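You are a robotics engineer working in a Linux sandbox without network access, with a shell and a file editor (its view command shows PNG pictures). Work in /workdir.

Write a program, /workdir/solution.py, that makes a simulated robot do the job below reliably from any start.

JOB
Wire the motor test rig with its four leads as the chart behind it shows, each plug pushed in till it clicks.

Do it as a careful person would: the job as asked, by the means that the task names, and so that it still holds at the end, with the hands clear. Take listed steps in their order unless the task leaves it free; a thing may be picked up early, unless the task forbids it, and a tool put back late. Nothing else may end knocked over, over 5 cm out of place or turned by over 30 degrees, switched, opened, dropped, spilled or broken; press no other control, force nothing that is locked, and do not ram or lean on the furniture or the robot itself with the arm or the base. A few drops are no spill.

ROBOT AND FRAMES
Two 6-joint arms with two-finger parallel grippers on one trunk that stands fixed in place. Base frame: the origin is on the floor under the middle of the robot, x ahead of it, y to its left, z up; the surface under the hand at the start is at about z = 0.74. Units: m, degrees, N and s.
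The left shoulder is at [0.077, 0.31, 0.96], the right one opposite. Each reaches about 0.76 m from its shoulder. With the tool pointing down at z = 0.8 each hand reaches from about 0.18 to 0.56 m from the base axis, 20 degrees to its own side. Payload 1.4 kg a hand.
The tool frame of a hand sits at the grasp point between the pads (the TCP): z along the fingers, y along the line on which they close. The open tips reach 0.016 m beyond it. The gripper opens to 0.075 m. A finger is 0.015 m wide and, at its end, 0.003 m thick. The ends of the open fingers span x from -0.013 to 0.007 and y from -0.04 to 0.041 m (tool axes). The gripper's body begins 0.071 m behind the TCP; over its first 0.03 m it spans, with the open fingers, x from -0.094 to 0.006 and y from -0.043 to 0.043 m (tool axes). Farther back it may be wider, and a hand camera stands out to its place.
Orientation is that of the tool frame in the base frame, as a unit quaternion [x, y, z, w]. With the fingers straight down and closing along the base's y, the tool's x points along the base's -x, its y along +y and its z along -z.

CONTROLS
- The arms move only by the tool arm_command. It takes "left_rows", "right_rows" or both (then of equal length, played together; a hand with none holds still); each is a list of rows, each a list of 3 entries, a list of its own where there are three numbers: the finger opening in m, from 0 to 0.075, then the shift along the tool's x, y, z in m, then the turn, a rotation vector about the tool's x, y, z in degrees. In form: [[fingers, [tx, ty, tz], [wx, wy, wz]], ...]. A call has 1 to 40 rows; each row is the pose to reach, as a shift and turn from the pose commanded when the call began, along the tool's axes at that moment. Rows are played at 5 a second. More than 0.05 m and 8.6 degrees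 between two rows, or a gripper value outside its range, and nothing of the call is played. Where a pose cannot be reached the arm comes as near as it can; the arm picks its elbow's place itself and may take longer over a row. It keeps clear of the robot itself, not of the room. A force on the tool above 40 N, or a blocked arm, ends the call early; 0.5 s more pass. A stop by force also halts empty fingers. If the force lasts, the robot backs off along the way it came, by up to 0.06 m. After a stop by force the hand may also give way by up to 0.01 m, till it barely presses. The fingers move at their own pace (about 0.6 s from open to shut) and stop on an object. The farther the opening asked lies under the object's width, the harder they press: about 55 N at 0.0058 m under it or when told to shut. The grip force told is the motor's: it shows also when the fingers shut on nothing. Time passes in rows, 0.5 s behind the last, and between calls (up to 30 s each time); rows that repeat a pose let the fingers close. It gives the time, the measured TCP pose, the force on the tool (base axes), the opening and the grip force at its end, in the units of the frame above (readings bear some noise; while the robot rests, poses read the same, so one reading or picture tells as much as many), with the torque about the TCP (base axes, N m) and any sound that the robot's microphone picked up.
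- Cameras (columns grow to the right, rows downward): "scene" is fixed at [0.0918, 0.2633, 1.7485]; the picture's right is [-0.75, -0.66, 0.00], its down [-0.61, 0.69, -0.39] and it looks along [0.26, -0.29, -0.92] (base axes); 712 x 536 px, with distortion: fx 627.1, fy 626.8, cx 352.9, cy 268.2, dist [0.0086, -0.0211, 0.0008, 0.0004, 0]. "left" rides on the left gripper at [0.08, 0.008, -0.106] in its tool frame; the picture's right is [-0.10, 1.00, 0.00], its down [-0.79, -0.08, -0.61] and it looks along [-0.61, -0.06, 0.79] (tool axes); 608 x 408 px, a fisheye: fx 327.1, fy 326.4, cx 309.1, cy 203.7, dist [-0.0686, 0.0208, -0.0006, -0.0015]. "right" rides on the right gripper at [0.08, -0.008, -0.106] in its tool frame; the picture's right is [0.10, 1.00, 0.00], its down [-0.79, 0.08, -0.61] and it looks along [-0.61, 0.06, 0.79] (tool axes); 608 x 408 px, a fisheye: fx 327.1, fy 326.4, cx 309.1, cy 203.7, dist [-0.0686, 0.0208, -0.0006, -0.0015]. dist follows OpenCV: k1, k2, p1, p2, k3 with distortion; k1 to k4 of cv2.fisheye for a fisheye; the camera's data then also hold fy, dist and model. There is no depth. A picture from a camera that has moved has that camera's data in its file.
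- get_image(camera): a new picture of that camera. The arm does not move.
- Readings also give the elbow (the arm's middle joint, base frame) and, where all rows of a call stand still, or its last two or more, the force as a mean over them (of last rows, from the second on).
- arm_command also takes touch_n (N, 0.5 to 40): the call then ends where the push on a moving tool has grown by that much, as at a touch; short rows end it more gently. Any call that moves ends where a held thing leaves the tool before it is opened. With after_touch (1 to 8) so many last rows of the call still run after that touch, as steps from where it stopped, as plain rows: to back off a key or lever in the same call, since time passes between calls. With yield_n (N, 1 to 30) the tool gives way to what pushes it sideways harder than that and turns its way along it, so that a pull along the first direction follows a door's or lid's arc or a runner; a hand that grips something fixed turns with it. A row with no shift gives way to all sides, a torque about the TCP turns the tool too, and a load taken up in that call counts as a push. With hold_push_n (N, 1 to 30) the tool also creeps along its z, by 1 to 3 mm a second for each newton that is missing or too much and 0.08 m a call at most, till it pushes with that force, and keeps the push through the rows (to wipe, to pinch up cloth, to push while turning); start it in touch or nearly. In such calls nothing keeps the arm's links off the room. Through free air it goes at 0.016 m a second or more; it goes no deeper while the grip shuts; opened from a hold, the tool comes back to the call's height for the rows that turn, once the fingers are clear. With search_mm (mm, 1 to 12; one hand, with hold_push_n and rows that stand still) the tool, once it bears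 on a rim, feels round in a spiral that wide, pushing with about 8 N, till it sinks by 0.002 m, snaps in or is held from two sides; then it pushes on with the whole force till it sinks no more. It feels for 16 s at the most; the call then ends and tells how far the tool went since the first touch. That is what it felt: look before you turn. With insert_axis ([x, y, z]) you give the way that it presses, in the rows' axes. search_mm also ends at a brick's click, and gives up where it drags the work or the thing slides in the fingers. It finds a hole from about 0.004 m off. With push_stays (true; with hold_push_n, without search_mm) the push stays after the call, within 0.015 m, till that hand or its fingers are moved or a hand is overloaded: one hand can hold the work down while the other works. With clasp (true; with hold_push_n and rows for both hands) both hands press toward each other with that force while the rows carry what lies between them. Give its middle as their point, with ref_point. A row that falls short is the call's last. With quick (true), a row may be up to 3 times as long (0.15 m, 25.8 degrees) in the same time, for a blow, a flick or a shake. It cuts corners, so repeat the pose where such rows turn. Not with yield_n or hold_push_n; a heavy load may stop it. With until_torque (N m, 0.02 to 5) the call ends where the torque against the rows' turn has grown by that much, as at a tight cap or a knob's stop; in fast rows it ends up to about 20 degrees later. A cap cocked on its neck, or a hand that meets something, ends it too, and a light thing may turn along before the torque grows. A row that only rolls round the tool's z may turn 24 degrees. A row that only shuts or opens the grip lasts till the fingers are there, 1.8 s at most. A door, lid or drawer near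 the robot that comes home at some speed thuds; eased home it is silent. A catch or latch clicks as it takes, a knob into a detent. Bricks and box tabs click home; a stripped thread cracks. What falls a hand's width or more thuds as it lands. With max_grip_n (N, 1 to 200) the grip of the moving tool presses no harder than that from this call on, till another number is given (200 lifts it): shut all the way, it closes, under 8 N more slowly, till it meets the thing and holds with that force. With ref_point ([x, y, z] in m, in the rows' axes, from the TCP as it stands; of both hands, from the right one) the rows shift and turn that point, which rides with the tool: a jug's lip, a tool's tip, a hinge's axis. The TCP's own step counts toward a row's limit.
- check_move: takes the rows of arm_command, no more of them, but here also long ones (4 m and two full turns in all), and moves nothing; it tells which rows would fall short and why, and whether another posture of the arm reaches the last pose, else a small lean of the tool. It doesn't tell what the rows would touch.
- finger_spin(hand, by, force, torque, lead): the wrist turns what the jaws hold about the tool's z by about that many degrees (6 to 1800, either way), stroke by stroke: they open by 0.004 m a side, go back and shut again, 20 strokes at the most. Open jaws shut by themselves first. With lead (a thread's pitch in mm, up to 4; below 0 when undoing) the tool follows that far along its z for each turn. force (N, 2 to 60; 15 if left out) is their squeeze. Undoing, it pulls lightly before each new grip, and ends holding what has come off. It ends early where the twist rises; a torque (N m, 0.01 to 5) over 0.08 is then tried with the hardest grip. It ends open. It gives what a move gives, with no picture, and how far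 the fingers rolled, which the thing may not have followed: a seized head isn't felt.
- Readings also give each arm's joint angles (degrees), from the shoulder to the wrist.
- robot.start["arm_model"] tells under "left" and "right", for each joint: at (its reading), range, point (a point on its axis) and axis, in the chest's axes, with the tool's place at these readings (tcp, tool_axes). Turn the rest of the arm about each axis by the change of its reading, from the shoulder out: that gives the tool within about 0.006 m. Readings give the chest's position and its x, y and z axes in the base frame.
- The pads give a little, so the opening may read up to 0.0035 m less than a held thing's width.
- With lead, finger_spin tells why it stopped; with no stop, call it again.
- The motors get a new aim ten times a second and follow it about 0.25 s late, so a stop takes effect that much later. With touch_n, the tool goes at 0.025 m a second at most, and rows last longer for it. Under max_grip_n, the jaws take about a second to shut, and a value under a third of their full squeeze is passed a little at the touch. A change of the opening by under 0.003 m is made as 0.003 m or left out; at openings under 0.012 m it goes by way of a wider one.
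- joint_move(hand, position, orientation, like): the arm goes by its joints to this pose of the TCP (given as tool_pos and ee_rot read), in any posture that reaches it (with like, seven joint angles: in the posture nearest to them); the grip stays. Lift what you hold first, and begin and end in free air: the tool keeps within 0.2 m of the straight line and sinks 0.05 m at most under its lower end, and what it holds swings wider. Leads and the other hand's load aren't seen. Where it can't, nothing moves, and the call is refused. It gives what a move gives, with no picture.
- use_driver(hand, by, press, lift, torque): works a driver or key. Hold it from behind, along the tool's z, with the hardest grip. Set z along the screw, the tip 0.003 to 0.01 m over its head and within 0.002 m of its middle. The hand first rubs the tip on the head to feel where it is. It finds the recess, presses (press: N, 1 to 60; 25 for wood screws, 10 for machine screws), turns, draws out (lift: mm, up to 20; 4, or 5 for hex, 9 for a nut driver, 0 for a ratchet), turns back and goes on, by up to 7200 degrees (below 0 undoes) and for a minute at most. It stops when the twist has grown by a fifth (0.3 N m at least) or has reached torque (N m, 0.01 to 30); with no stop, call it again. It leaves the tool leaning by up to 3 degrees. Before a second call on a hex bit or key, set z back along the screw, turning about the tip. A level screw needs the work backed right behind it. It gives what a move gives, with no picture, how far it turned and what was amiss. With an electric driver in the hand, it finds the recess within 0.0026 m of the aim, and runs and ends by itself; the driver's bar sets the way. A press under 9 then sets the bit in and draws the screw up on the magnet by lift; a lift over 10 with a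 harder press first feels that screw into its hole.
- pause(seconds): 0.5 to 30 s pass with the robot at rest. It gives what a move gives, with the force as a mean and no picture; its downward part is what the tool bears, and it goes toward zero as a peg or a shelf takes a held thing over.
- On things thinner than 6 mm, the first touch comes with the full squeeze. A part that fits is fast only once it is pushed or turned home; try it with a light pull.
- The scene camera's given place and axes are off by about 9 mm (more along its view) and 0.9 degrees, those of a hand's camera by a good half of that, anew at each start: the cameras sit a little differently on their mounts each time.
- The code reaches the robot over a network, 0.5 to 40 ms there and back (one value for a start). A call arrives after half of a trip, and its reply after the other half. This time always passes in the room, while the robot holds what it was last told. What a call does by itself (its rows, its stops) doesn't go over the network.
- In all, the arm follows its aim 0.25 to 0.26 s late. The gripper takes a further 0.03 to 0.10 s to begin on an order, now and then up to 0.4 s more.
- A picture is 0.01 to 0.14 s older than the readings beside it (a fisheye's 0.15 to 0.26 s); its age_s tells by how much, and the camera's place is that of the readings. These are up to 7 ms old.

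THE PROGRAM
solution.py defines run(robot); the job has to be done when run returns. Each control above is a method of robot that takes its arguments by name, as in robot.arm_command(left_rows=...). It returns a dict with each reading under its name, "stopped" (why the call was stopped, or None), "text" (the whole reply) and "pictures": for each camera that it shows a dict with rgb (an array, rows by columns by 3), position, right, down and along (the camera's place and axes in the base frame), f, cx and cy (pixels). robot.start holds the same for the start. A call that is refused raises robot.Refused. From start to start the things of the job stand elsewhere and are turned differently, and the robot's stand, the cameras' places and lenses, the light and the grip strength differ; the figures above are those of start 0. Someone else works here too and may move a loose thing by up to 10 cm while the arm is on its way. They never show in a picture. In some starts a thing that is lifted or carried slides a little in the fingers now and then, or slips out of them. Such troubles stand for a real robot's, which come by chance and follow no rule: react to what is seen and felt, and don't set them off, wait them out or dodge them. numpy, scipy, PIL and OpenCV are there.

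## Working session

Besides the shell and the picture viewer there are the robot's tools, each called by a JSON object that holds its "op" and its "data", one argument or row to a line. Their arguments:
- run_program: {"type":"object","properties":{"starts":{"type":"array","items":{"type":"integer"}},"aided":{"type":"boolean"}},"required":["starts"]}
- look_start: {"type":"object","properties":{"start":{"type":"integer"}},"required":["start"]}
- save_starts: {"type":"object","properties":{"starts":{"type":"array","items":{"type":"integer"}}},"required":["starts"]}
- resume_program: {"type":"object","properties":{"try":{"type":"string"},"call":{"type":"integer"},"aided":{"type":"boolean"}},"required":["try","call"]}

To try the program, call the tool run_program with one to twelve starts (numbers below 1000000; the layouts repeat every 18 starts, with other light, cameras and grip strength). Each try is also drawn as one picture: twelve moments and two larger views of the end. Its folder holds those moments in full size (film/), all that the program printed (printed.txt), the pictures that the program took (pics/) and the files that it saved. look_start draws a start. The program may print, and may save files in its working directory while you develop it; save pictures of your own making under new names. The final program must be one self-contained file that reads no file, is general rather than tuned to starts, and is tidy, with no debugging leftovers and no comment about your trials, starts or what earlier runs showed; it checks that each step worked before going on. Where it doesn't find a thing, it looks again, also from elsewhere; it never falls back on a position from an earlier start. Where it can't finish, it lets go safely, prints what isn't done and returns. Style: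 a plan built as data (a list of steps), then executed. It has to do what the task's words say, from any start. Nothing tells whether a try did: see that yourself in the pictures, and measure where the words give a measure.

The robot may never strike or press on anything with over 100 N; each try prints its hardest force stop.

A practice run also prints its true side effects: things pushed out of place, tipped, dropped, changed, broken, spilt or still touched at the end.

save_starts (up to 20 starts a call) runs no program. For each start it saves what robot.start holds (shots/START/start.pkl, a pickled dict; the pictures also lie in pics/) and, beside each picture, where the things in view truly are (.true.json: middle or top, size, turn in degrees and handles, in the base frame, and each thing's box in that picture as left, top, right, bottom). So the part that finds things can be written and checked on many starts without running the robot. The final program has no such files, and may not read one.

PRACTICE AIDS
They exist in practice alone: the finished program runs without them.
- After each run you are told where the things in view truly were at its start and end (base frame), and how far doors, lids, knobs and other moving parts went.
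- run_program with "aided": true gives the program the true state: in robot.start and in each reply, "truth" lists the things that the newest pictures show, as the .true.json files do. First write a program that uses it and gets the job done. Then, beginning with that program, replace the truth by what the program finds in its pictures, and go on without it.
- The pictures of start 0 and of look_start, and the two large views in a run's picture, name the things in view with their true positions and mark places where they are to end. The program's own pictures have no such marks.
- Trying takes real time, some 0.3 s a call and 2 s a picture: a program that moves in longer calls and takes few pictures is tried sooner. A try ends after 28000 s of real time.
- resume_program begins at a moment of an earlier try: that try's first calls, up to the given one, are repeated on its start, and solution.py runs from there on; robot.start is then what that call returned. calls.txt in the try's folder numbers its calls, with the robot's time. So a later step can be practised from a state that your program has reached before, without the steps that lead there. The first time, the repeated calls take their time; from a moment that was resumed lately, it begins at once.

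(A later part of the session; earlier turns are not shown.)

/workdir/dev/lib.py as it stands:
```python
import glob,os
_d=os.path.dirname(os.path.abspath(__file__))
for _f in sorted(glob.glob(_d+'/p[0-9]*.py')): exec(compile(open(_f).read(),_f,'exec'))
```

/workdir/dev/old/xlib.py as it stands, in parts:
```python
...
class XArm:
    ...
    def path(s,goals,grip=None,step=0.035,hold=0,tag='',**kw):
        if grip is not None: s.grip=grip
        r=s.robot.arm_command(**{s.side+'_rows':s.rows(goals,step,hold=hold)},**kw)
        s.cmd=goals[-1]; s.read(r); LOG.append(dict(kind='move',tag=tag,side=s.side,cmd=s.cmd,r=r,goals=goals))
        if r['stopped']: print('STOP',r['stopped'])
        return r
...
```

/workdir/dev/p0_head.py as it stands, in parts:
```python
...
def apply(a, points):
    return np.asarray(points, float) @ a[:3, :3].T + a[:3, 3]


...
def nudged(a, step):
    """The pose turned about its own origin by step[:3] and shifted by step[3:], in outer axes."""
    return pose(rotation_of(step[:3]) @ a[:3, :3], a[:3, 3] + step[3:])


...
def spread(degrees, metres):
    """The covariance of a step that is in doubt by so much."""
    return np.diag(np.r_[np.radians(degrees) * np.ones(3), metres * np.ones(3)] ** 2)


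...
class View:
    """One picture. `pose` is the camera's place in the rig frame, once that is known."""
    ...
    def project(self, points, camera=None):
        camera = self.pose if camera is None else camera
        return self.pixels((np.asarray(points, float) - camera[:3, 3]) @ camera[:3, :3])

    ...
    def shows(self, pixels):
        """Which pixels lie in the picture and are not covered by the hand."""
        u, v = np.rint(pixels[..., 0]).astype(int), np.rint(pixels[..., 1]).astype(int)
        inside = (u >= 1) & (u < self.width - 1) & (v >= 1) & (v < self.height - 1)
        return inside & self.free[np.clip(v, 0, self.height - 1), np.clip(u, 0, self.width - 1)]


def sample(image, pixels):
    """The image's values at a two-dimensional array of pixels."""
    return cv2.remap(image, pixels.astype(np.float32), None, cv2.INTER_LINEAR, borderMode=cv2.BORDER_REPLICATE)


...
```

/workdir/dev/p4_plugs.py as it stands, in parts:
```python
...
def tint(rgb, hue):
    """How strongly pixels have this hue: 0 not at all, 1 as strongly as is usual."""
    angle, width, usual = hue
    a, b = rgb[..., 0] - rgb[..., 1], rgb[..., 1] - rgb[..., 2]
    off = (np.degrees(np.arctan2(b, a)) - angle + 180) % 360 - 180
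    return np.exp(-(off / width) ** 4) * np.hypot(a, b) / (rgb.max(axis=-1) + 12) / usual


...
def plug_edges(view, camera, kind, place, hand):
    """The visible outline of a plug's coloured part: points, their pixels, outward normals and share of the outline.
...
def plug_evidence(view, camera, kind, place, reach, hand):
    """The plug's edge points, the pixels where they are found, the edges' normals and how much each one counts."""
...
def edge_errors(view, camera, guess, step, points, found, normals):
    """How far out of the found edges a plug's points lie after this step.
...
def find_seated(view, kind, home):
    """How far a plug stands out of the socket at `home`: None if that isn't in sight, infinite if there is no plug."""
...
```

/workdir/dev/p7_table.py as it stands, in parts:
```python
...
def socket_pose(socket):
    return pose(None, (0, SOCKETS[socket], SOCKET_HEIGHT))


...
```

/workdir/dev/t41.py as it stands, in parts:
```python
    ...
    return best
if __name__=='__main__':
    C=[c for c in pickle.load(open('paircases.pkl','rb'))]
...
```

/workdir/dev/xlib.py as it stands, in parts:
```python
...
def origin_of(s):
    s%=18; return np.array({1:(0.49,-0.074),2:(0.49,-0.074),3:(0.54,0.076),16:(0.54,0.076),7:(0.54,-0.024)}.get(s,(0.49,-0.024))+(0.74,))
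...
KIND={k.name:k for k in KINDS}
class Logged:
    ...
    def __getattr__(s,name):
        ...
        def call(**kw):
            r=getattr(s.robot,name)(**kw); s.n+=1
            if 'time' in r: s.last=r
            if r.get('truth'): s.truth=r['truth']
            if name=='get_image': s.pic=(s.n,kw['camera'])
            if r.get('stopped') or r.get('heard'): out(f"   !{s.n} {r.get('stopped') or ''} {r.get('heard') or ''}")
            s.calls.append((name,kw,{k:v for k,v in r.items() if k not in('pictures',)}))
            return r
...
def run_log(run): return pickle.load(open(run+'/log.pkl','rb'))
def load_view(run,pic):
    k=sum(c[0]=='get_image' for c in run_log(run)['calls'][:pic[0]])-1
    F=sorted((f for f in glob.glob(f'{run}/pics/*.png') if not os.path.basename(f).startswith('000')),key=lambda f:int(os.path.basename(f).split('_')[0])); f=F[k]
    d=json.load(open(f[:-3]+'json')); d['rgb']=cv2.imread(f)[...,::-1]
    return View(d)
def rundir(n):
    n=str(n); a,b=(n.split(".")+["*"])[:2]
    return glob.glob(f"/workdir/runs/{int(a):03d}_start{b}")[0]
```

View /workdir/runs/043_start1001/film.png

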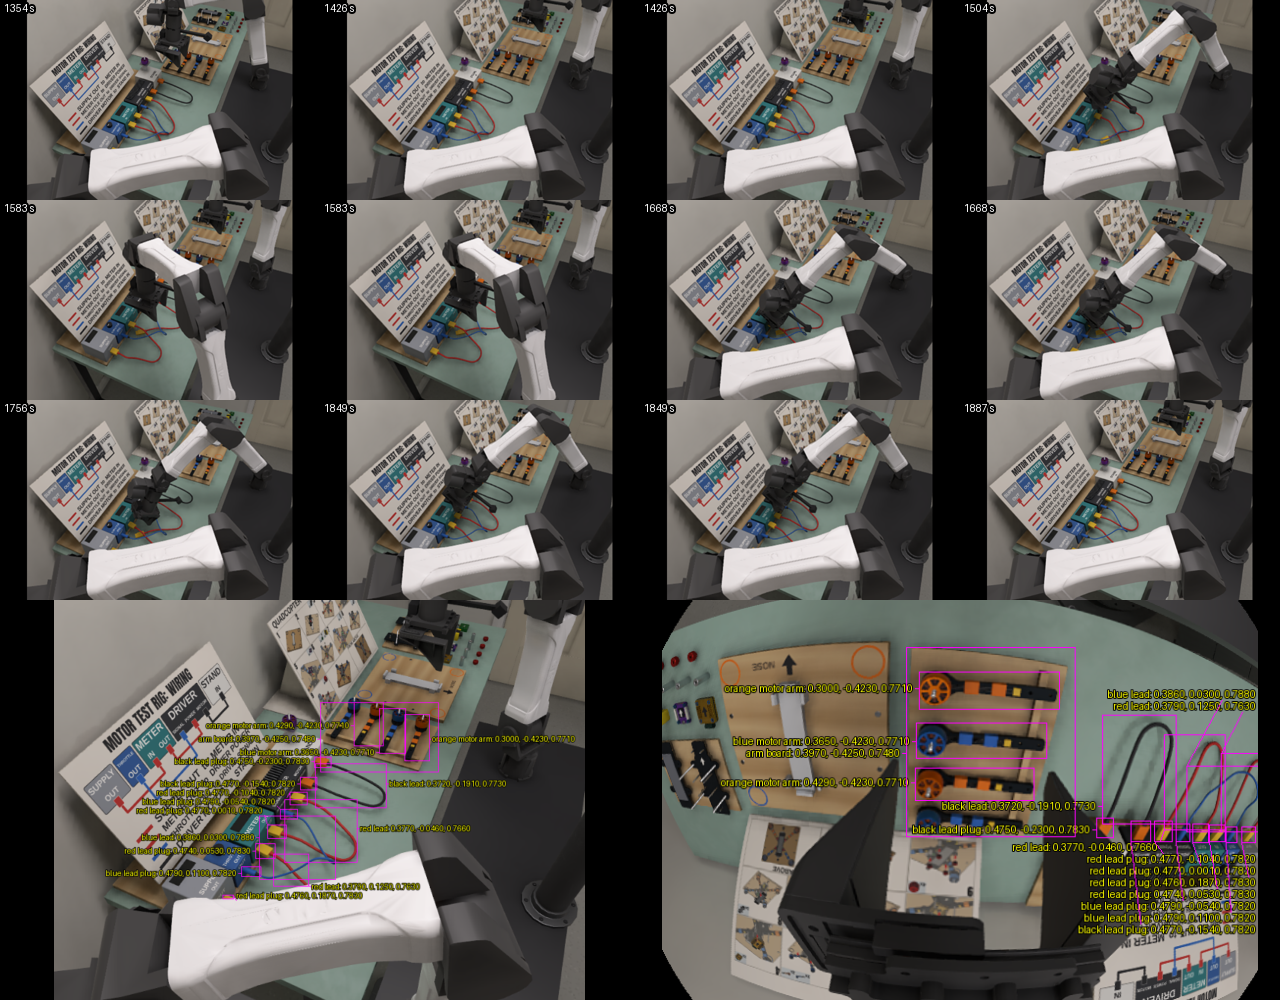

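```bash
cd /workdir/dev; cat > t43.py <<'E'
from xlib import *
run=rundir(sys.argv[1]); D=run_log(run); o=origin_of(int(run.split('start')[-1])); last={}
for n,(name,kw,r) in enumerate(D['calls'],1):
    if r.get('heard'): print(n,'heard',r['heard'])
    for t in r.get('truth') or []:
        if 'plug' not in t['name']: continue
        c=(np.array(t['centre'])-o)*1000
        for s,y in SOCKETS.items():
            if abs(c[1]-y*1000)<6 and c[0]>-22 and abs(c[2]-42)<6:
                v=np.r_[c[0],c[1]-y*1000,c[2]-42,t['yaw'],t.get('tilt') or 0]
                if s not in last or np.abs(v-last[s])[:3].max()>1.01 or abs(v-last[s])[3]>2: print(n,s,v.round(1)); last[s]=v
E
python t43.py 43; sed -n '/def find_seated/,/^def silhouette/p' p4_plugs.py | head -20; sed -n '/    def take(self)/,/def miss/p' p9_job.py | cut -c1-140
```

```text
1 DRIVER POWER [-13.   0.   0.  90.  90.]
1 METER IN [-14.  -1.  -1.  92.  94.]
1 SUPPLY OUT [-13.   0.   0. -90.  90.]
1 METER OUT [-13.   0.   0. -90.  91.]
1 DRIVER SIGNAL [-11.   0.   0. -92.  91.]
1 THROTTLE OUT [-11.   0.   0. -90.  90.]
1 DRIVER MOTOR [-13.   0.   0. -90.  91.]
1 STAND IN [-15.   -0.4   1.  -91.   87. ]
59 METER IN [-14.   0.  -2.  89.  98.]
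63 heard pop
85 METER OUT [-15.   1.  -1. -92.  92.]
87 heard pop
90 SUPPLY OUT [-14.  -1.   3. -88.  81.]
93 SUPPLY OUT [-14.   1.   1. -91.  86.]
111 METER IN [-18.   0.   0. -90.  91.]
113 heard snap
113 METER IN [-13.   0.   0. -90.  91.]
127 METER IN [-14.   1.   0. -94.  91.]
130 METER IN [ -15.    3.   -2. -101.   95.]
132 SUPPLY OUT [-14.   1.   1. -94.  87.]
162 METER IN [-16.   3.  -1. -98.  93.]
163 METER IN [-14.   0.  -2. -89.  95.]
185 METER IN [-13.   1.   0. -92.  91.]
186 METER IN [-14.   3.   0. -98.  90.]
189 METER IN [ -15.    4.    0. -102.   90.]
192 METER IN [ -15.    5.    0. -106.   91.]
199 METER IN [ -16.    4.    0. -102.   91.]
226 METER IN [-16.   3.  -1. -99.  92.]
231 METER IN [-16.   3.   1. -98.  88.]
264 METER OUT [-18.   0.   0.  91.  90.]
266 heard snap
266 METER OUT [-13.   0.   0.  91.  90.]
def find_seated(view, kind, home):
    """How far a plug stands out of the socket at `home`: None if that isn't in sight, infinite if there is no plug."""
    if not view.shows(view.project(apply(home, list(product((0, -0.02, -0.045), (-0.012, 0.012), (0,)))))).all():
        return None
    points, _, normals, lengths = plug_edges(view, view.pose, kind, home, None)
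    rear, gaps = points[:, 0] < -0.012, np.arange(-0.004, 0.016, 0.001)
    colour = np.minimum(tint(view.rgb, kind.hue) * view.rgb.max(axis=-1) / np.median(view.grey), 1)
    pixels = view.project(apply(home, points[rear] - gaps[:, None, None] * (1, 0, 0)))
    contrast = sample(colour, pixels - 1.5 * normals[rear]) - sample(colour, pixels + 1.5 * normals[rear])
    scores = np.average(contrast, axis=1, weights=lengths[rear])
    if scores.max() < 0.3:
        return np.inf
    step = np.r_[0, 0, 0, -max(gaps[scores.argmax()], 0), 0, 0, 0]
    for reach in (3, 2, 2):
        points, found, normals, weight = plug_evidence(view, view.pose, kind, nudged(home, step[:6]), reach, None)
        weight = (weight * (points[:, 0] < -0.012) / 0.6)[:, None]
        step = fit(lambda step: edge_errors(view, view.pose, home, step, points, found, normals) * weight, step,
                   block_diag(spread((1, 1.5, 3), (0.004, 0.0005, 0.0003)), 0.3 ** 2), 0.5 * reach)[0]
    return -step[3]

    def take(self):
        arm, hold = self.arm, self.grasp.hold
        self.approach()
        self.straddle()
        if self.grasp.wary:
            self.check_gaps()
        middle = apply(inverse(arm.tool) @ self.plug.pose, (hold.along, 0, 0)) * (1, 0, 1)
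        along = unit(self.plug.pose[:3, 0] @ arm.tool[:3, :3] * (1, 0, 1))
        across = np.array([0, -1 if hold.backward else 1, 0])
        self.taken = self.held = pose(np.c_[along, across, np.cross(along, across)], middle - hold.along * along)
        arm.fingers(0.0)
        note("grip", opening=arm.opening)
        self.check_grip()

    def lift(self):
        """Draw the plug up and back, out from under whatever lies across its nose.

        Out of a hanging loop it goes forward and well up instead, so that the loop slides off along the cord.
        """
        arm, step = self.arm, -0.022 * self.plug.pose[:2, 0]
        if self.grasp.in_loop:
            step = (np.clip(LOOP_EXIT - self.plug.pose[0, 3], 0, 0.015), 0)
        elif arm.strain(shifted(arm.tool, *step, 0.018)) > 0.6:
            step = (0, 0)
        way = [(0, 0, 0.006), (*step, 0.018), (*step, 0.035)]
        arm.follow([shifted(arm.tool, *shift) for shift in way], pace=0.012)
        self.check_grip()
        if self.grasp.entry is not None and self.grasp.target is None:
            self.see_held()
        if self.grasp.in_loop:
            ahead = np.clip(LOOP_EXIT - self.place[0, 3], 0, 0.07)
            arm.follow([shifted(arm.tool, x=ahead, z=0.03), shifted(arm.tool, x=ahead, z=0.07)], pace=0.015, rest=1)

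    def lay_down(self, goal):
        """Bring the tool to this pose, or as far over it as the plug's lowest corner asks, and let go."""
        place = goal @ self.held
        lowest = min(apply(place, part.corners)[:, 2].min() - part.rounding for part in plug_parts(self.kind))
        goal = shifted(goal, z=max(0, -lowest))
        self.arm.travel(shifted(goal, z=0.02), CARRY_LEVEL - 0.03, 0.02)
        self.check_grip()
        self.arm.look()
        self.arm.follow([goal], pace=0.008, free=False)
        self.plug.pose = self.place
        self.let_go(0.025)

    def let_go(self, room=0.013):
        self.arm.fingers(max(self.grasp.hold.width(self.kind) + room, self.arm.grip))
        self.held = None
        self.arm.follow([shifted(self.arm.tool, x=-0.006, z=0.05)], pace=0.015, rest=1)

    def carry(self, place):
        """The farther the way, the higher it leads, so that the trailing end hops over what lies between.

        A lead that may be hooked into another is first drawn straight up till it hangs free.
        """
        arm, goal = self.arm, self.tool_for(place)
        level = np.clip(distance(goal, arm.tool) - 0.13, CARRY_LEVEL, 0.22)
        if self.grasp.dangle:
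            arm.follow([shifted(arm.tool, z=HANGING_LEVEL - arm.tool[2, 3])], pace=0.02)
        arm.travel(goal, level, 0.02)

    def plug_in(self, socket):
        """Feel for the socket with light dabs of the nose, then push the plug in till it clicks."""
        arm, nose = self.arm, self.kind.nose[0]
        mouth = shifted(socket_pose(socket), x=-nose)
        # In front of a module of its own colour a plug doesn't show; raised, it has the white chart behind it.
        front = next(module[3] for module in MODULES if module[1] < SOCKETS[socket] < module[0])
        rise = 0.085 if likeness(np.array(front), self.kind.hue) > 0.5 else 0.0
        self.carry(shifted(mouth, x=-0.022, z=rise))
        self.see_held()
        if rise:
            arm.follow([self.tool_for(shifted(mouth, x=-0.022))], pace=0.02)
            arm.look()
        arm.dab(self.tool_for(shifted(mouth, x=-0.007)), free=True)
        arm.look()
        aim = -0.5 * self.miss(socket)
        note("dry", at=(self.place, mouth))
        for offset in SEEK:
            for _ in range(4):
                arm.dab(self.tool_for(shifted(mouth, 0.002, *(aim + offset))))
                self.check_grip()
                view = arm.look()  # only for notes
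                miss = self.miss(socket) - offset
                note("dab", at=(self.place, mouth), offset=offset, miss=miss, view=view, kind=self.kind, place=self.place, hand=arm.opening)
                aim -= 0.6 * np.clip(miss, -0.002, 0.002)
                if np.abs(miss).max() < 0.0009:
                    break
            touched = self.place[0, 3]
            clicked = self.press((PROBE_FORCE, 0, 0))
            entered = self.place[0, 3] > min(touched + 0.0015, 0.003 - nose)
            if clicked or entered and self.push_home(socket):
                self.table.seat(self.plug, socket)
                return
            if entered:
                self.press((-12, 0, 0))
            else:
                self.touches_face()
            clear = shifted(arm.tool, x=min(0, -0.014 - nose - self.place[0, 3]))
            arm.follow([clear, shifted(clear, z=rise)], pace=0.01, free=False)
            self.see_held()
            if rise:
                arm.follow([clear], pace=0.02)
        raise Setback(f"the plug didn't go into {socket}")

    def miss(self, socket):
```

```bash
cd /workdir/dev; cat > t44.py <<'E'
# how the seated plugs sit at the end of aided runs
from xlib import *
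for run in sorted(r for pat in sys.argv[1:] for r in glob.glob(f'/workdir/runs/{pat}')):
    if not os.path.exists(run+'/log.pkl'): continue
    D=run_log(run); o=origin_of(int(run.split('start')[-1])); last={}
    for name,kw,r in D['calls']:
        for t in r.get('truth') or []:
            if 'plug' not in t['name']: continue
            c=(np.array(t['centre'])-o)*1000
            for s,y in SOCKETS.items():
                if abs(c[1]-y*1000)<6 and c[0]>-22 and abs(c[2]-42)<6: last[s]=np.r_[c[0]+(11 if 'blue' in t['name'] else 13),c[1]-y*1000,c[2]-42,(t['yaw']+180)%180-90,(t.get('tilt') or 0)-90]
    g=[l for l in open(run+'/notes.txt') if 'inspect' in l]
    print(os.path.basename(run),len(last),' '.join(f'{s}{v.round().astype(int)}' for s,v in last.items() if np.abs(v[:3]).max()>1.01 or np.abs(v[3:]).max()>2),g[-1].split('gaps=')[1].strip() if g else '')
E
python t44.py '027*' '028*' '029*' '030*' '031*' '032*' '037*' '039*'; ls /workdir/runs/038_start1001; grep -c . /workdir/runs/038_start1001/calls.txt
```

```text
027_start18 8  0.0 -0.2 -0.7 -0.3 -1.0 -0.5 -0.3 -0.5
027_start20 8  -0.0 -0.4 -0.6 -0.2 -1.0 -0.5 -0.2 -0.8
027_start22 8  0.3 0.4 -0.5 -0.4 -0.9 -0.4 -0.1 -0.4
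027_start26 8 DRIVER POWER[ 0  1 -1 -1  3] 0.5 -0.2 -0.0 -0.9 -0.2 0.3 -0.4 -0.4
027_start28 8 DRIVER MOTOR[ 0  0 -1  0  4] -0.0 0.9 -0.6 -0.1 -1.7 -0.6 0.1 -1.0
027_start29 8  -0.0 -0.2 -0.6 0.1 -1.1 -0.2 -0.0 -0.2
027_start30 7 STAND IN[ -2   4   0 -12   0] DRIVER MOTOR[-2  2  0 -8  1] 1.3 0.8 -1.0 -0.3 -1.0 -0.6 -0.4
027_start31 8 STAND IN[ 0  0 -1  0  3] DRIVER MOTOR[ 0  0 -1  1  4] 0.6 0.9 -1.3 -0.4 -0.8 -0.6 -0.5 -0.5
027_start33 8  0.2 -0.2 -0.6 -0.3 -0.9 -0.7 -0.6 -0.5
027_start34 8  -0.3 0.1 -1.1 -1.3 -0.2 -0.2 -0.3 0.1
027_start35 8 DRIVER POWER[ 0  0  1 -1 -3] 0.1 -0.3 0.0 -0.1 -0.9 -0.8 -0.2 -0.7
028_start39 8  0.2 -0.2 -0.3 0.2 -1.0 -0.8 -0.4 -0.5
028_start40 8  -0.3 -0.2 -0.5 -0.3 -0.9 -0.8 0.1 -0.3
028_start42 8  -0.1 -0.0 -0.7 -0.4 -0.9 -0.6 -0.1 -0.5
028_start44 8  -0.3 -0.1 -0.8 0.1 -1.2 -1.2 -0.1 -0.3
028_start48 8  0.2 -0.1 -0.0 -0.1 -0.8 -0.6 -0.3 -0.1
028_start49 8  0.2 -0.9 -1.1 -0.2 -0.5 -0.7 -0.2 -1.0
028_start52 8  0.2 0.1 -0.8 0.0 -1.0 -1.2 0.0 -0.0
030_start1 1  
030_start19 1  
030_start37 1  
030_start73 1  
031_start47 8  0.1 0.3 -1.2 0.0 -1.1 -0.6 -0.7 -0.1
031_start55 8  -0.2 -0.3 0.2 -0.1 -0.7 -0.5 0.0 -0.7
031_start57 7  0.1 -0.8 -0.9 -1.3 -0.4 -0.2 -0.4
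031_start59 8  0.8 0.0 -0.3 -0.0 -1.1 -0.7 -0.3 -0.6
031_start67 8  0.1 -0.7 -0.6 -0.6 -0.8 -0.8 -0.1 -0.3
031_start91 8  -0.0 -0.5 -0.6 -0.6 -0.9 -0.4 -0.2 -0.5
032_start61 8  0.2 -0.3 0.0 -0.2 -0.6 -0.7 -0.2 0.0
032_start63 8  0.2 -0.5 -0.3 -0.4 -0.7 -1.8 -0.3 -0.8
032_start64 8  -0.1 -0.5 -0.7 0.2 -1.0 -0.5 -0.1 -0.3
032_start68 8  0.2 -0.1 -0.4 -0.0 -1.2 -0.2 -0.2 -0.4
032_start69 8  0.1 -0.6 -0.2 0.0 -0.9 -0.7 -0.0 -0.2
032_start70 8  -0.0 -0.1 -1.0 0.0 -1.1 -1.8 -0.4 -0.3
032_start71 8  -0.1 -0.3 -1.2 -0.0 -1.1 -0.9 -0.3 -0.4
032_start75 8  0.5 0.2 -0.1 0.1 -1.0 -1.1 -0.1 0.0
032_start77 8  0.1 0.2 -0.0 -0.3 -1.0 -0.5 -0.4 -0.8
032_start85 8 STAND IN[ 0 -1  0  1  0] 0.4 -0.3 -0.8 -0.3 -1.4 -0.5 -0.3 -0.9
037_start109 8  -0.0 -0.2 -0.3 -0.3 -0.6 -0.4 -0.4 -0.2
037_start110 8  0.0 -0.3 -0.3 0.1 -0.7 -0.8 -0.0 -0.4
037_start72 8  0.3 -0.0 -0.8 -0.3 -1.3 -0.7 -0.3 -0.5
037_start76 8  -0.1 -0.3 -0.4 0.1 -0.5 -0.9 0.0 -0.3
037_start78 8  0.1 -0.1 -0.8 0.0 -1.0 -0.3 0.1 -0.2
037_start80 8  0.2 -0.5 -0.9 -0.4 -0.8 -0.5 -0.7 -0.7
037_start83 8  0.1 -0.1 -0.4 -0.1 -0.7 -0.8 0.1 -0.1
037_start84 8  0.0 -0.4 -0.4 -0.1 -1.0 -0.7 0.2 -0.4
037_start86 8  0.1 -0.1 -0.2 0.1 -0.4 -0.8 0.2 -0.1
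037_start88 8  0.2 0.1 -0.7 0.1 -1.0 -0.8 -0.1 -0.5
037_start89 8  0.0 -0.1 -0.6 -0.2 -0.7 -0.8 -0.1 -0.3
037_start93 8  0.3 -0.5 -0.0 -0.1 -0.9 -1.2 -0.5 -0.9
039_start1001 8 THROTTLE OUT[-3  0  0 -1  1] DRIVER SIGNAL[ -4   5  -5 -18  14] METER OUT[-2  0 -1 -1  4] 0.1 -0.2 0.7 -1.2 -1.1 -0.1 -0.7
calls.txt
film
film.png
pics
printed.txt
solution.py
720
```

```bash
cd /workdir/dev; sed -n 1,135p p4_plugs.py | cut -c1-130 | sed -n '20,135p'; sed -n '/^def nudged/,/^def /p;/^def spread/,/^def /p;/^def fit/,/^def /p' p0_head.py; ls t3*.py; grep -l find_seated t*.py
```

```text
            body=(0.028, 0.012, 0.012), nose=(0.014, 0.0035, 0.0035), rounding=(0.0005, 0.0015))
BLACK = Kind("black", hue=(30, 16, 0.42), cord_hue=None, round=False,
             body=(0.028, 0.021, 0.0108), nose=(0.010, 0.018, 0.006), rounding=(0.001, 0.0007))
KINDS = (RED, BLUE, BLACK)
SLEEVE = 0.008
EDGE_NOISE = 1.2
LYING_DOUBT = spread((7, 7, 6), (0.005, 0.005, 0.0035))


@lru_cache(None)
def plug_parts(kind):
    """Body, nose and the cord's sleeve."""
    (length, width, height), (nose, nose_width, nose_height) = kind.body, kind.nose
    body_round, nose_round = kind.rounding
    sleeve = rod([(-length, 0.004), (-length - SLEEVE, 0.003)])
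    if kind.round:
        return [rod([(x, width / 2 - body_round) for x in (body_round - length, -body_round)], body_round),
                rod([(x, nose_width / 2 - nose_round) for x in (0, nose - nose_round)], nose_round), sleeve]
    return [block((-length, 0), (-width / 2, width / 2), (-height / 2, height / 2), body_round),
            block((-0.002, nose), (-nose_width / 2, nose_width / 2), (-nose_height / 2, nose_height / 2), nose_round),
            sleeve]


def tint(rgb, hue):
    """How strongly pixels have this hue: 0 not at all, 1 as strongly as is usual."""
    angle, width, usual = hue
    a, b = rgb[..., 0] - rgb[..., 1], rgb[..., 1] - rgb[..., 2]
    off = (np.degrees(np.arctan2(b, a)) - angle + 180) % 360 - 180
    return np.exp(-(off / width) ** 4) * np.hypot(a, b) / (rgb.max(axis=-1) + 12) / usual


def likeness(rgb, hue):
    return np.clip(2 * tint(rgb, hue) - 0.7, 0, 1)


def plug_edges(view, camera, kind, place, hand):
    """The visible outline of a plug's coloured part: points, their pixels, outward normals and share of the outline.

    `hand` is None, or the opening of the fingers that hold the plug.
    """
    parts, eye = plug_parts(kind), apply(inverse(place), camera[:3, 3])
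    points, tangents, outline, part = showing_edges(parts, eye, 0.001)
    pixels, normals = edge_normals(view, inverse(camera) @ place, points, tangents)
    if kind.round:
        use = outline & (part == 0)
    else:
        beyond = points + 0.05 * unit(points - eye)
        use = outline & ((part == 0) & ~parts[1].hides(eye, beyond) | (part == 1) & ~parts[0].hides(eye, beyond))
    if hand is None:
        use &= view.shows(pixels)
    else:
        use &= ~np.any([piece.hides(camera[:3, 3], apply(place, points), -0.0003)
                        for piece in gripper(round(hand, 4))[:4]], axis=0)
    lengths = np.linalg.norm(view.project(apply(place, points + 0.001 * tangents), camera) - pixels, axis=1)
    return points[use], pixels[use], normals[use], lengths[use]


def rough_plug(view, camera, kind, guess, cover, hand=None):
    """Search round the guess for the pose at which the plug's outline parts its colour from the rest."""
    points, _, normals, lengths = plug_edges(view, camera, kind, guess, hand)
    if len(points) < 10:
        return guess
    image = cv2.GaussianBlur(np.minimum(tint(view.rgb, kind.hue), 1), (0, 0), 1.5)

    def costs(steps):
        turned = np.einsum("nij,pj->npi", Rotation.from_rotvec(steps[:, :3]).as_matrix() @ guess[:3, :3], points)
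        pixels = view.project(turned + guess[:3, 3] + steps[:, None, 3:], camera)
        return (sample(image, pixels + 2.5 * normals) - sample(image, pixels - 2.5 * normals)) @ lengths / lengths.sum()

    return nudged(guess, search(costs, cover, 0.002, 500, 30)[0])


def plug_evidence(view, camera, kind, place, reach, hand):
    """The plug's edge points, the pixels where they are found, the edges' normals and how much each one counts."""
    points, pixels, normals, lengths = plug_edges(view, camera, kind, place, hand)
    if not len(points):
        return points, pixels, normals, lengths

    def liking(inner, outer):
        inside, outside = tint(inner, kind.hue), tint(outer, kind.hue)
        return np.clip(2.5 * inside - 0.4, 0, 1) * np.clip(0.35 + 2 * (inside - outside), 0.1, 1)

    offsets, clarity = edge_offsets(view, pixels, normals, reach, liking)
    weights = np.clip(clarity / 8 - 0.3, 0, 1) * np.sqrt(lengths / 2.5)
    return points, pixels + normals * offsets[:, None], normals, weights


def edge_errors(view, camera, guess, step, points, found, normals):
    """How far out of the found edges a plug's points lie after this step.

    Blur makes a plug look a little larger or smaller than it is; that is the step's seventh entry, in pixels.
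    """
    pixels = view.project(apply(nudged(guess, step[:6]), points), camera)
    return ((pixels - found) * normals).sum(1, keepdims=True) + step[6]


def fine_plug(view, camera, kind, guess, cover, place, hand=None):
    """Refine `place` on the plug's edges: pose, covariance, and the share of the edges that agree with it."""
    for reach in (5, 3, 2, 2):
        *edges, weight = plug_evidence(view, camera, kind, place, reach, hand)
        if weight.sum() < 5:
            return guess, cover, 0.0
        step, rest = fit(lambda step: edge_errors(view, camera, guess, step, *edges) * weight[:, None] / EDGE_NOISE,
                         np.r_[difference(place, guess), 0], block_diag(cover, 0.4 ** 2), 0.3 * reach / EDGE_NOISE)
        place = nudged(guess, step[:6])
    errors = edge_errors(view, camera, guess, step, *edges)[:, 0]
    return place, rest[:6, :6], float(np.mean((weight > 0.15) & (np.abs(errors) < 0.8)))


def fit_held(view, mount, kind, taken, opening):
    """A picture says little about a held plug's distance, so that is left nearly as it is in the pose `taken`.

    Sheen can take the colour off the plug's top, so a fit that explains only its rear face counts for less.
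    """
    ray, axes = unit(taken[:3, 3] - mount[:3, 3]), taken[:3, :3]
    across, cover = np.eye(3) - np.outer(ray, ray), spread((1 if kind.round else 6, 5, 1.5), (0.003, 0.0007, 0.003))
def nudged(a, step):
    """The pose turned about its own origin by step[:3] and shifted by step[3:], in outer axes."""
    return pose(rotation_of(step[:3]) @ a[:3, :3], a[:3, 3] + step[3:])


def difference(a, b):
def spread(degrees, metres):
    """The covariance of a step that is in doubt by so much."""
    return np.diag(np.r_[np.radians(degrees) * np.ones(3), metres * np.ones(3)] ** 2)


def unit(vectors):
def fit(misfit, start, cover, tolerance, rounds=6):
    """Robust Gauss-Newton. `misfit` gives rows of errors; the unknowns lie round zero with covariance `cover`."""
    basis = np.linalg.cholesky(cover)
    values = np.linalg.solve(basis, start)
    for _ in range(rounds):
        errors = misfit(basis @ values)
        weight = 1 / np.sqrt(1 + (errors ** 2).sum(-1, keepdims=True) / tolerance ** 2)
        slopes = np.array([((misfit(basis @ values + 1e-3 * probe) - errors) * weight).ravel() / 1e-3
                           for probe in basis.T])
        normal = slopes @ slopes.T + np.eye(len(values))
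        values -= np.linalg.solve(normal, slopes @ (errors * weight).ravel() + values)
    return basis @ values, basis @ np.linalg.inv(normal) @ basis.T


def search(costs, cover, pull, tries=1500, rounds=70):
t3.py
t30.py
t31.py
t32.py
t33.py
t34.py
t35.py
t36.py
t37.py
t38.py
t39.py
t21.py
```

```bash
cd /workdir/dev; cat > t45.py <<'E'
from xlib import *
from multiprocessing import Pool
def find_seated2(view, kind, home):
    if not view.shows(view.project(apply(home, list(product((0, -0.02, -0.045), (-0.012, 0.012), (0,)))))).all():
        return None
    points, _, normals, lengths = plug_edges(view, view.pose, kind, home, None)
    rear = points[:, 0] < -0.012
    steps = np.array([(0, 0, swing, -gap, -0.008 * swing, 0, 0)
                      for swing, gap in product(np.radians(np.arange(-15, 16, 3)), np.arange(-0.001, 0.016, 0.001))])
    colour = np.minimum(tint(view.rgb, kind.hue) * view.rgb.max(axis=-1) / np.median(view.grey), 1)
    pixels = view.project(np.array([apply(nudged(home, step[:6]), points[rear]) for step in steps]))
    contrast = sample(colour, pixels - 1.5 * normals[rear]) - sample(colour, pixels + 1.5 * normals[rear])
    scores = np.average(contrast, axis=1, weights=lengths[rear])
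    if scores.max() < 0.3:
        return np.full(6,np.inf)
    step = steps[scores.argmax()]
    for reach in (3, 2, 2):
        points, found, normals, weight = plug_evidence(view, view.pose, kind, nudged(home, step[:6]), reach, None)
        weight = (weight * (points[:, 0] < -0.012) / 0.6)[:, None]
        step = fit(lambda step: edge_errors(view, view.pose, home, step, points, found, normals) * weight, step,
                   block_diag(spread((1, 1.5, 8), (0.004, 0.001, 0.0003)), 0.3 ** 2), 0.5 * reach)[0]
    return step[:6]
def one(run):
    D=run_log(run); o=origin_of(int(run.split('start')[-1])); L=D['log']; R=[]
    for k,e in enumerate(L):
        if e['tag']!='inspect': continue
        V=[f for f in L[:k] if f['tag']=='survey'][-6:]; res={}; last={}
        for name,kw,r in D['calls'][:e['n']]:
            for t in r.get('truth') or []:
                if 'plug' not in t['name']: continue
                c=(np.array(t['centre'])-o)*1000
                for s,y in SOCKETS.items():
                    if abs(c[1]-y*1000)<6 and c[0]>-26 and abs(c[2]-42)<6: last[s]=np.r_[c[0]+(11 if 'blue' in t['name'] else 13),c[1]-y*1000,(t['yaw']+180)%180-90]
        F=sorted((f for f in glob.glob(f'{run}/pics/*.png')),key=lambda f:int(os.path.basename(f).split('_')[0])); kk=sum(c[0]=='get_image' for c in D['calls'])
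        for f in V:
            g=F[len(F)-1-(kk-sum(c[0]=='get_image' for c in D['calls'][:f['pic'][0]]))]
            d=json.load(open(g[:-3]+'json')); d['rgb']=cv2.imread(g)[...,::-1]; v=View(d); v.pose=f['camera']
            for s,kind in f['seated'].items(): res.setdefault(s,[]).append((find_seated2(v,KIND[kind],socket_pose(s)),find_seated(v,KIND[kind],socket_pose(s))))
        for s,steps in res.items():
            ok=[a for a,b in steps if a is not None and np.isfinite(a[0])]; old=[b for a,b in steps if b not in(None,np.inf)]
            if not ok: continue
            m=np.median(ok,axis=0); d=apply(nudged(np.eye(4),m),(-0.028,0,0))-(-0.028,0,0)
            R.append((os.path.basename(run),e['n'],s,d[0]*1000,d[1]*1000,np.degrees(m[2]),len(ok),np.median(old or [9])*1000,last.get(s,np.zeros(3))))
    return R
if __name__=='__main__':
    runs=[r for pat in sys.argv[1:] for r in sorted(glob.glob(f'/workdir/runs/{pat}')) if os.path.exists(r+'/log.pkl')]
    with Pool(2) as p: R=sum(p.map(one,runs,1),[])
    good=[r for r in R if np.abs(r[8][:2]).max()<1.01 and abs(r[8][2])<3]; print(len(R),len(good))
    for k in(3,4,5,7): print(np.percentile([r[k] for r in good],[0,1,50,99,100]).round(1))
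    for r in R:
        if not any(r is g for g in good) or r[3]<-1.3 or abs(r[4])>1.8: print(r[:3],np.round(r[3:8],1),r[8].round())
E
timeout 570 python t45.py '027*' '031*' '032*' '037*' '039*' '043*'
```

```text
455 424
[-2.  -1.   0.3  1.3  1.7]
[-1.4 -0.9 -0.1  1.3  1.9]
[-3.6 -2.1  0.1  1.7  3.1]
[-1.7 -1.3 -0.2  0.8  1.9]
('027_start22', 292, 'STAND IN') [-2.   1.9 -3.6  6.   1.9] [-1.  1. -2.]
('027_start26', 563, 'DRIVER MOTOR') [-2.8  4.4 -7.6  6.   1.3] [-2.  2. -6.]
('027_start26', 602, 'DRIVER MOTOR') [-2.7  4.  -6.8  6.   1.5] [-2.  2. -6.]
('027_start26', 645, 'DRIVER MOTOR') [-2.8  3.3 -5.3  6.   2.4] [-2.  1. -5.]
('027_start30', 256, 'STAND IN') [ -1.6   6.7 -12.6   5.    1.3] [ -2.   4. -12.]
('027_start30', 256, 'DRIVER MOTOR') [-1.4  4.1 -7.   6.   0.6] [-2.  2. -8.]
('027_start31', 349, 'STAND IN') [-2.6  3.4 -6.4  6.   2.1] [-2.  1. -5.]
('027_start31', 349, 'DRIVER MOTOR') [-2.9  0.6 -0.6  6.   2.9] [-3.  0.  1.]
('027_start34', 423, 'STAND IN') [-2.3  3.8 -6.7  6.   1.9] [-2.  2. -7.]
('027_start34', 423, 'DRIVER MOTOR') [-14.6   4.7  -9.    3.   12.7] [-6.  1. -4.]
('027_start34', 498, 'STAND IN') [-2.8  4.8 -8.6  6.   2.2] [-2.  2. -7.]
('032_start85', 319, 'STAND IN') [-0.4 -0.5  0.7  6.   0.4] [-0. -1.  1.]
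('039_start1001', 582, 'METER OUT') [ -15.3    9.5  -16.4    2.  9000. ] [ -3.   4. -12.]
('039_start1001', 797, 'THROTTLE OUT') [-1.6  0.   0.2  5.   1.5] [-3.  0. -1.]
('039_start1001', 1158, 'THROTTLE OUT') [-1.9  0.1 -0.1  5.   2. ] [-3.  0. -1.]
('039_start1001', 1158, 'METER IN') [-2.5  0.4 -1.5  6.   2.4] [-3.  0. -1.]
('039_start1001', 1227, 'THROTTLE OUT') [-1.8 -0.4  0.8  5.   1.8] [-3.  0. -1.]
('039_start1001', 1227, 'METER IN') [-0.7  0.1 -0.5  6.   0.5] [-3.  0. -2.]
('039_start1001', 1411, 'THROTTLE OUT') [-1.6 -0.1  0.6  5.   1.7] [-3.  0. -1.]
('039_start1001', 1411, 'METER IN') [-0.9 -3.3  6.1  6.   0.3] [-3. -2.  5.]
('039_start1001', 1491, 'THROTTLE OUT') [-1.1 -0.2  0.5  5.   1.2] [-3.  0. -1.]
('039_start1001', 1630, 'THROTTLE OUT') [-1.2 -0.1  0.5  5.   1.4] [-3.  0. -1.]
('039_start1001', 1630, 'METER OUT') [-0.5  4.7 -9.   6.  -1.1] [-2.  3. -8.]
('039_start1001', 1701, 'THROTTLE OUT') [-0.8 -0.3  0.6  5.   0.7] [-3.  0. -1.]
('039_start1001', 1701, 'METER OUT') [-0.8 -0.4  0.5  5.   0.8] [-2.  0. -1.]
('043_start1001', 48, 'STAND IN') [-1.1 -1.   1.2  5.   1.2] [-2. -0. -1.]
('043_start1001', 153, 'STAND IN') [-1.2 -0.1  0.2  6.   1.1] [-2. -0. -1.]
('043_start1001', 153, 'SUPPLY OUT') [ 0.7  3.9 -7.7  5.  -0.4] [-1.  2. -4.]
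('043_start1001', 153, 'METER IN') [ -2.1   5.3 -10.6   6.    1.8] [ -3.   4. -11.]
('043_start1001', 285, 'STAND IN') [-1.3 -1.4  1.9  5.   1.5] [-2. -0. -1.]
('043_start1001', 285, 'SUPPLY OUT') [ 0.5  3.5 -6.7  5.  -0.1] [-1.  2. -5.]
('043_start1001', 285, 'METER IN') [-1.9  4.8 -9.1  6.  -3.8] [-3.  2. -8.]
```

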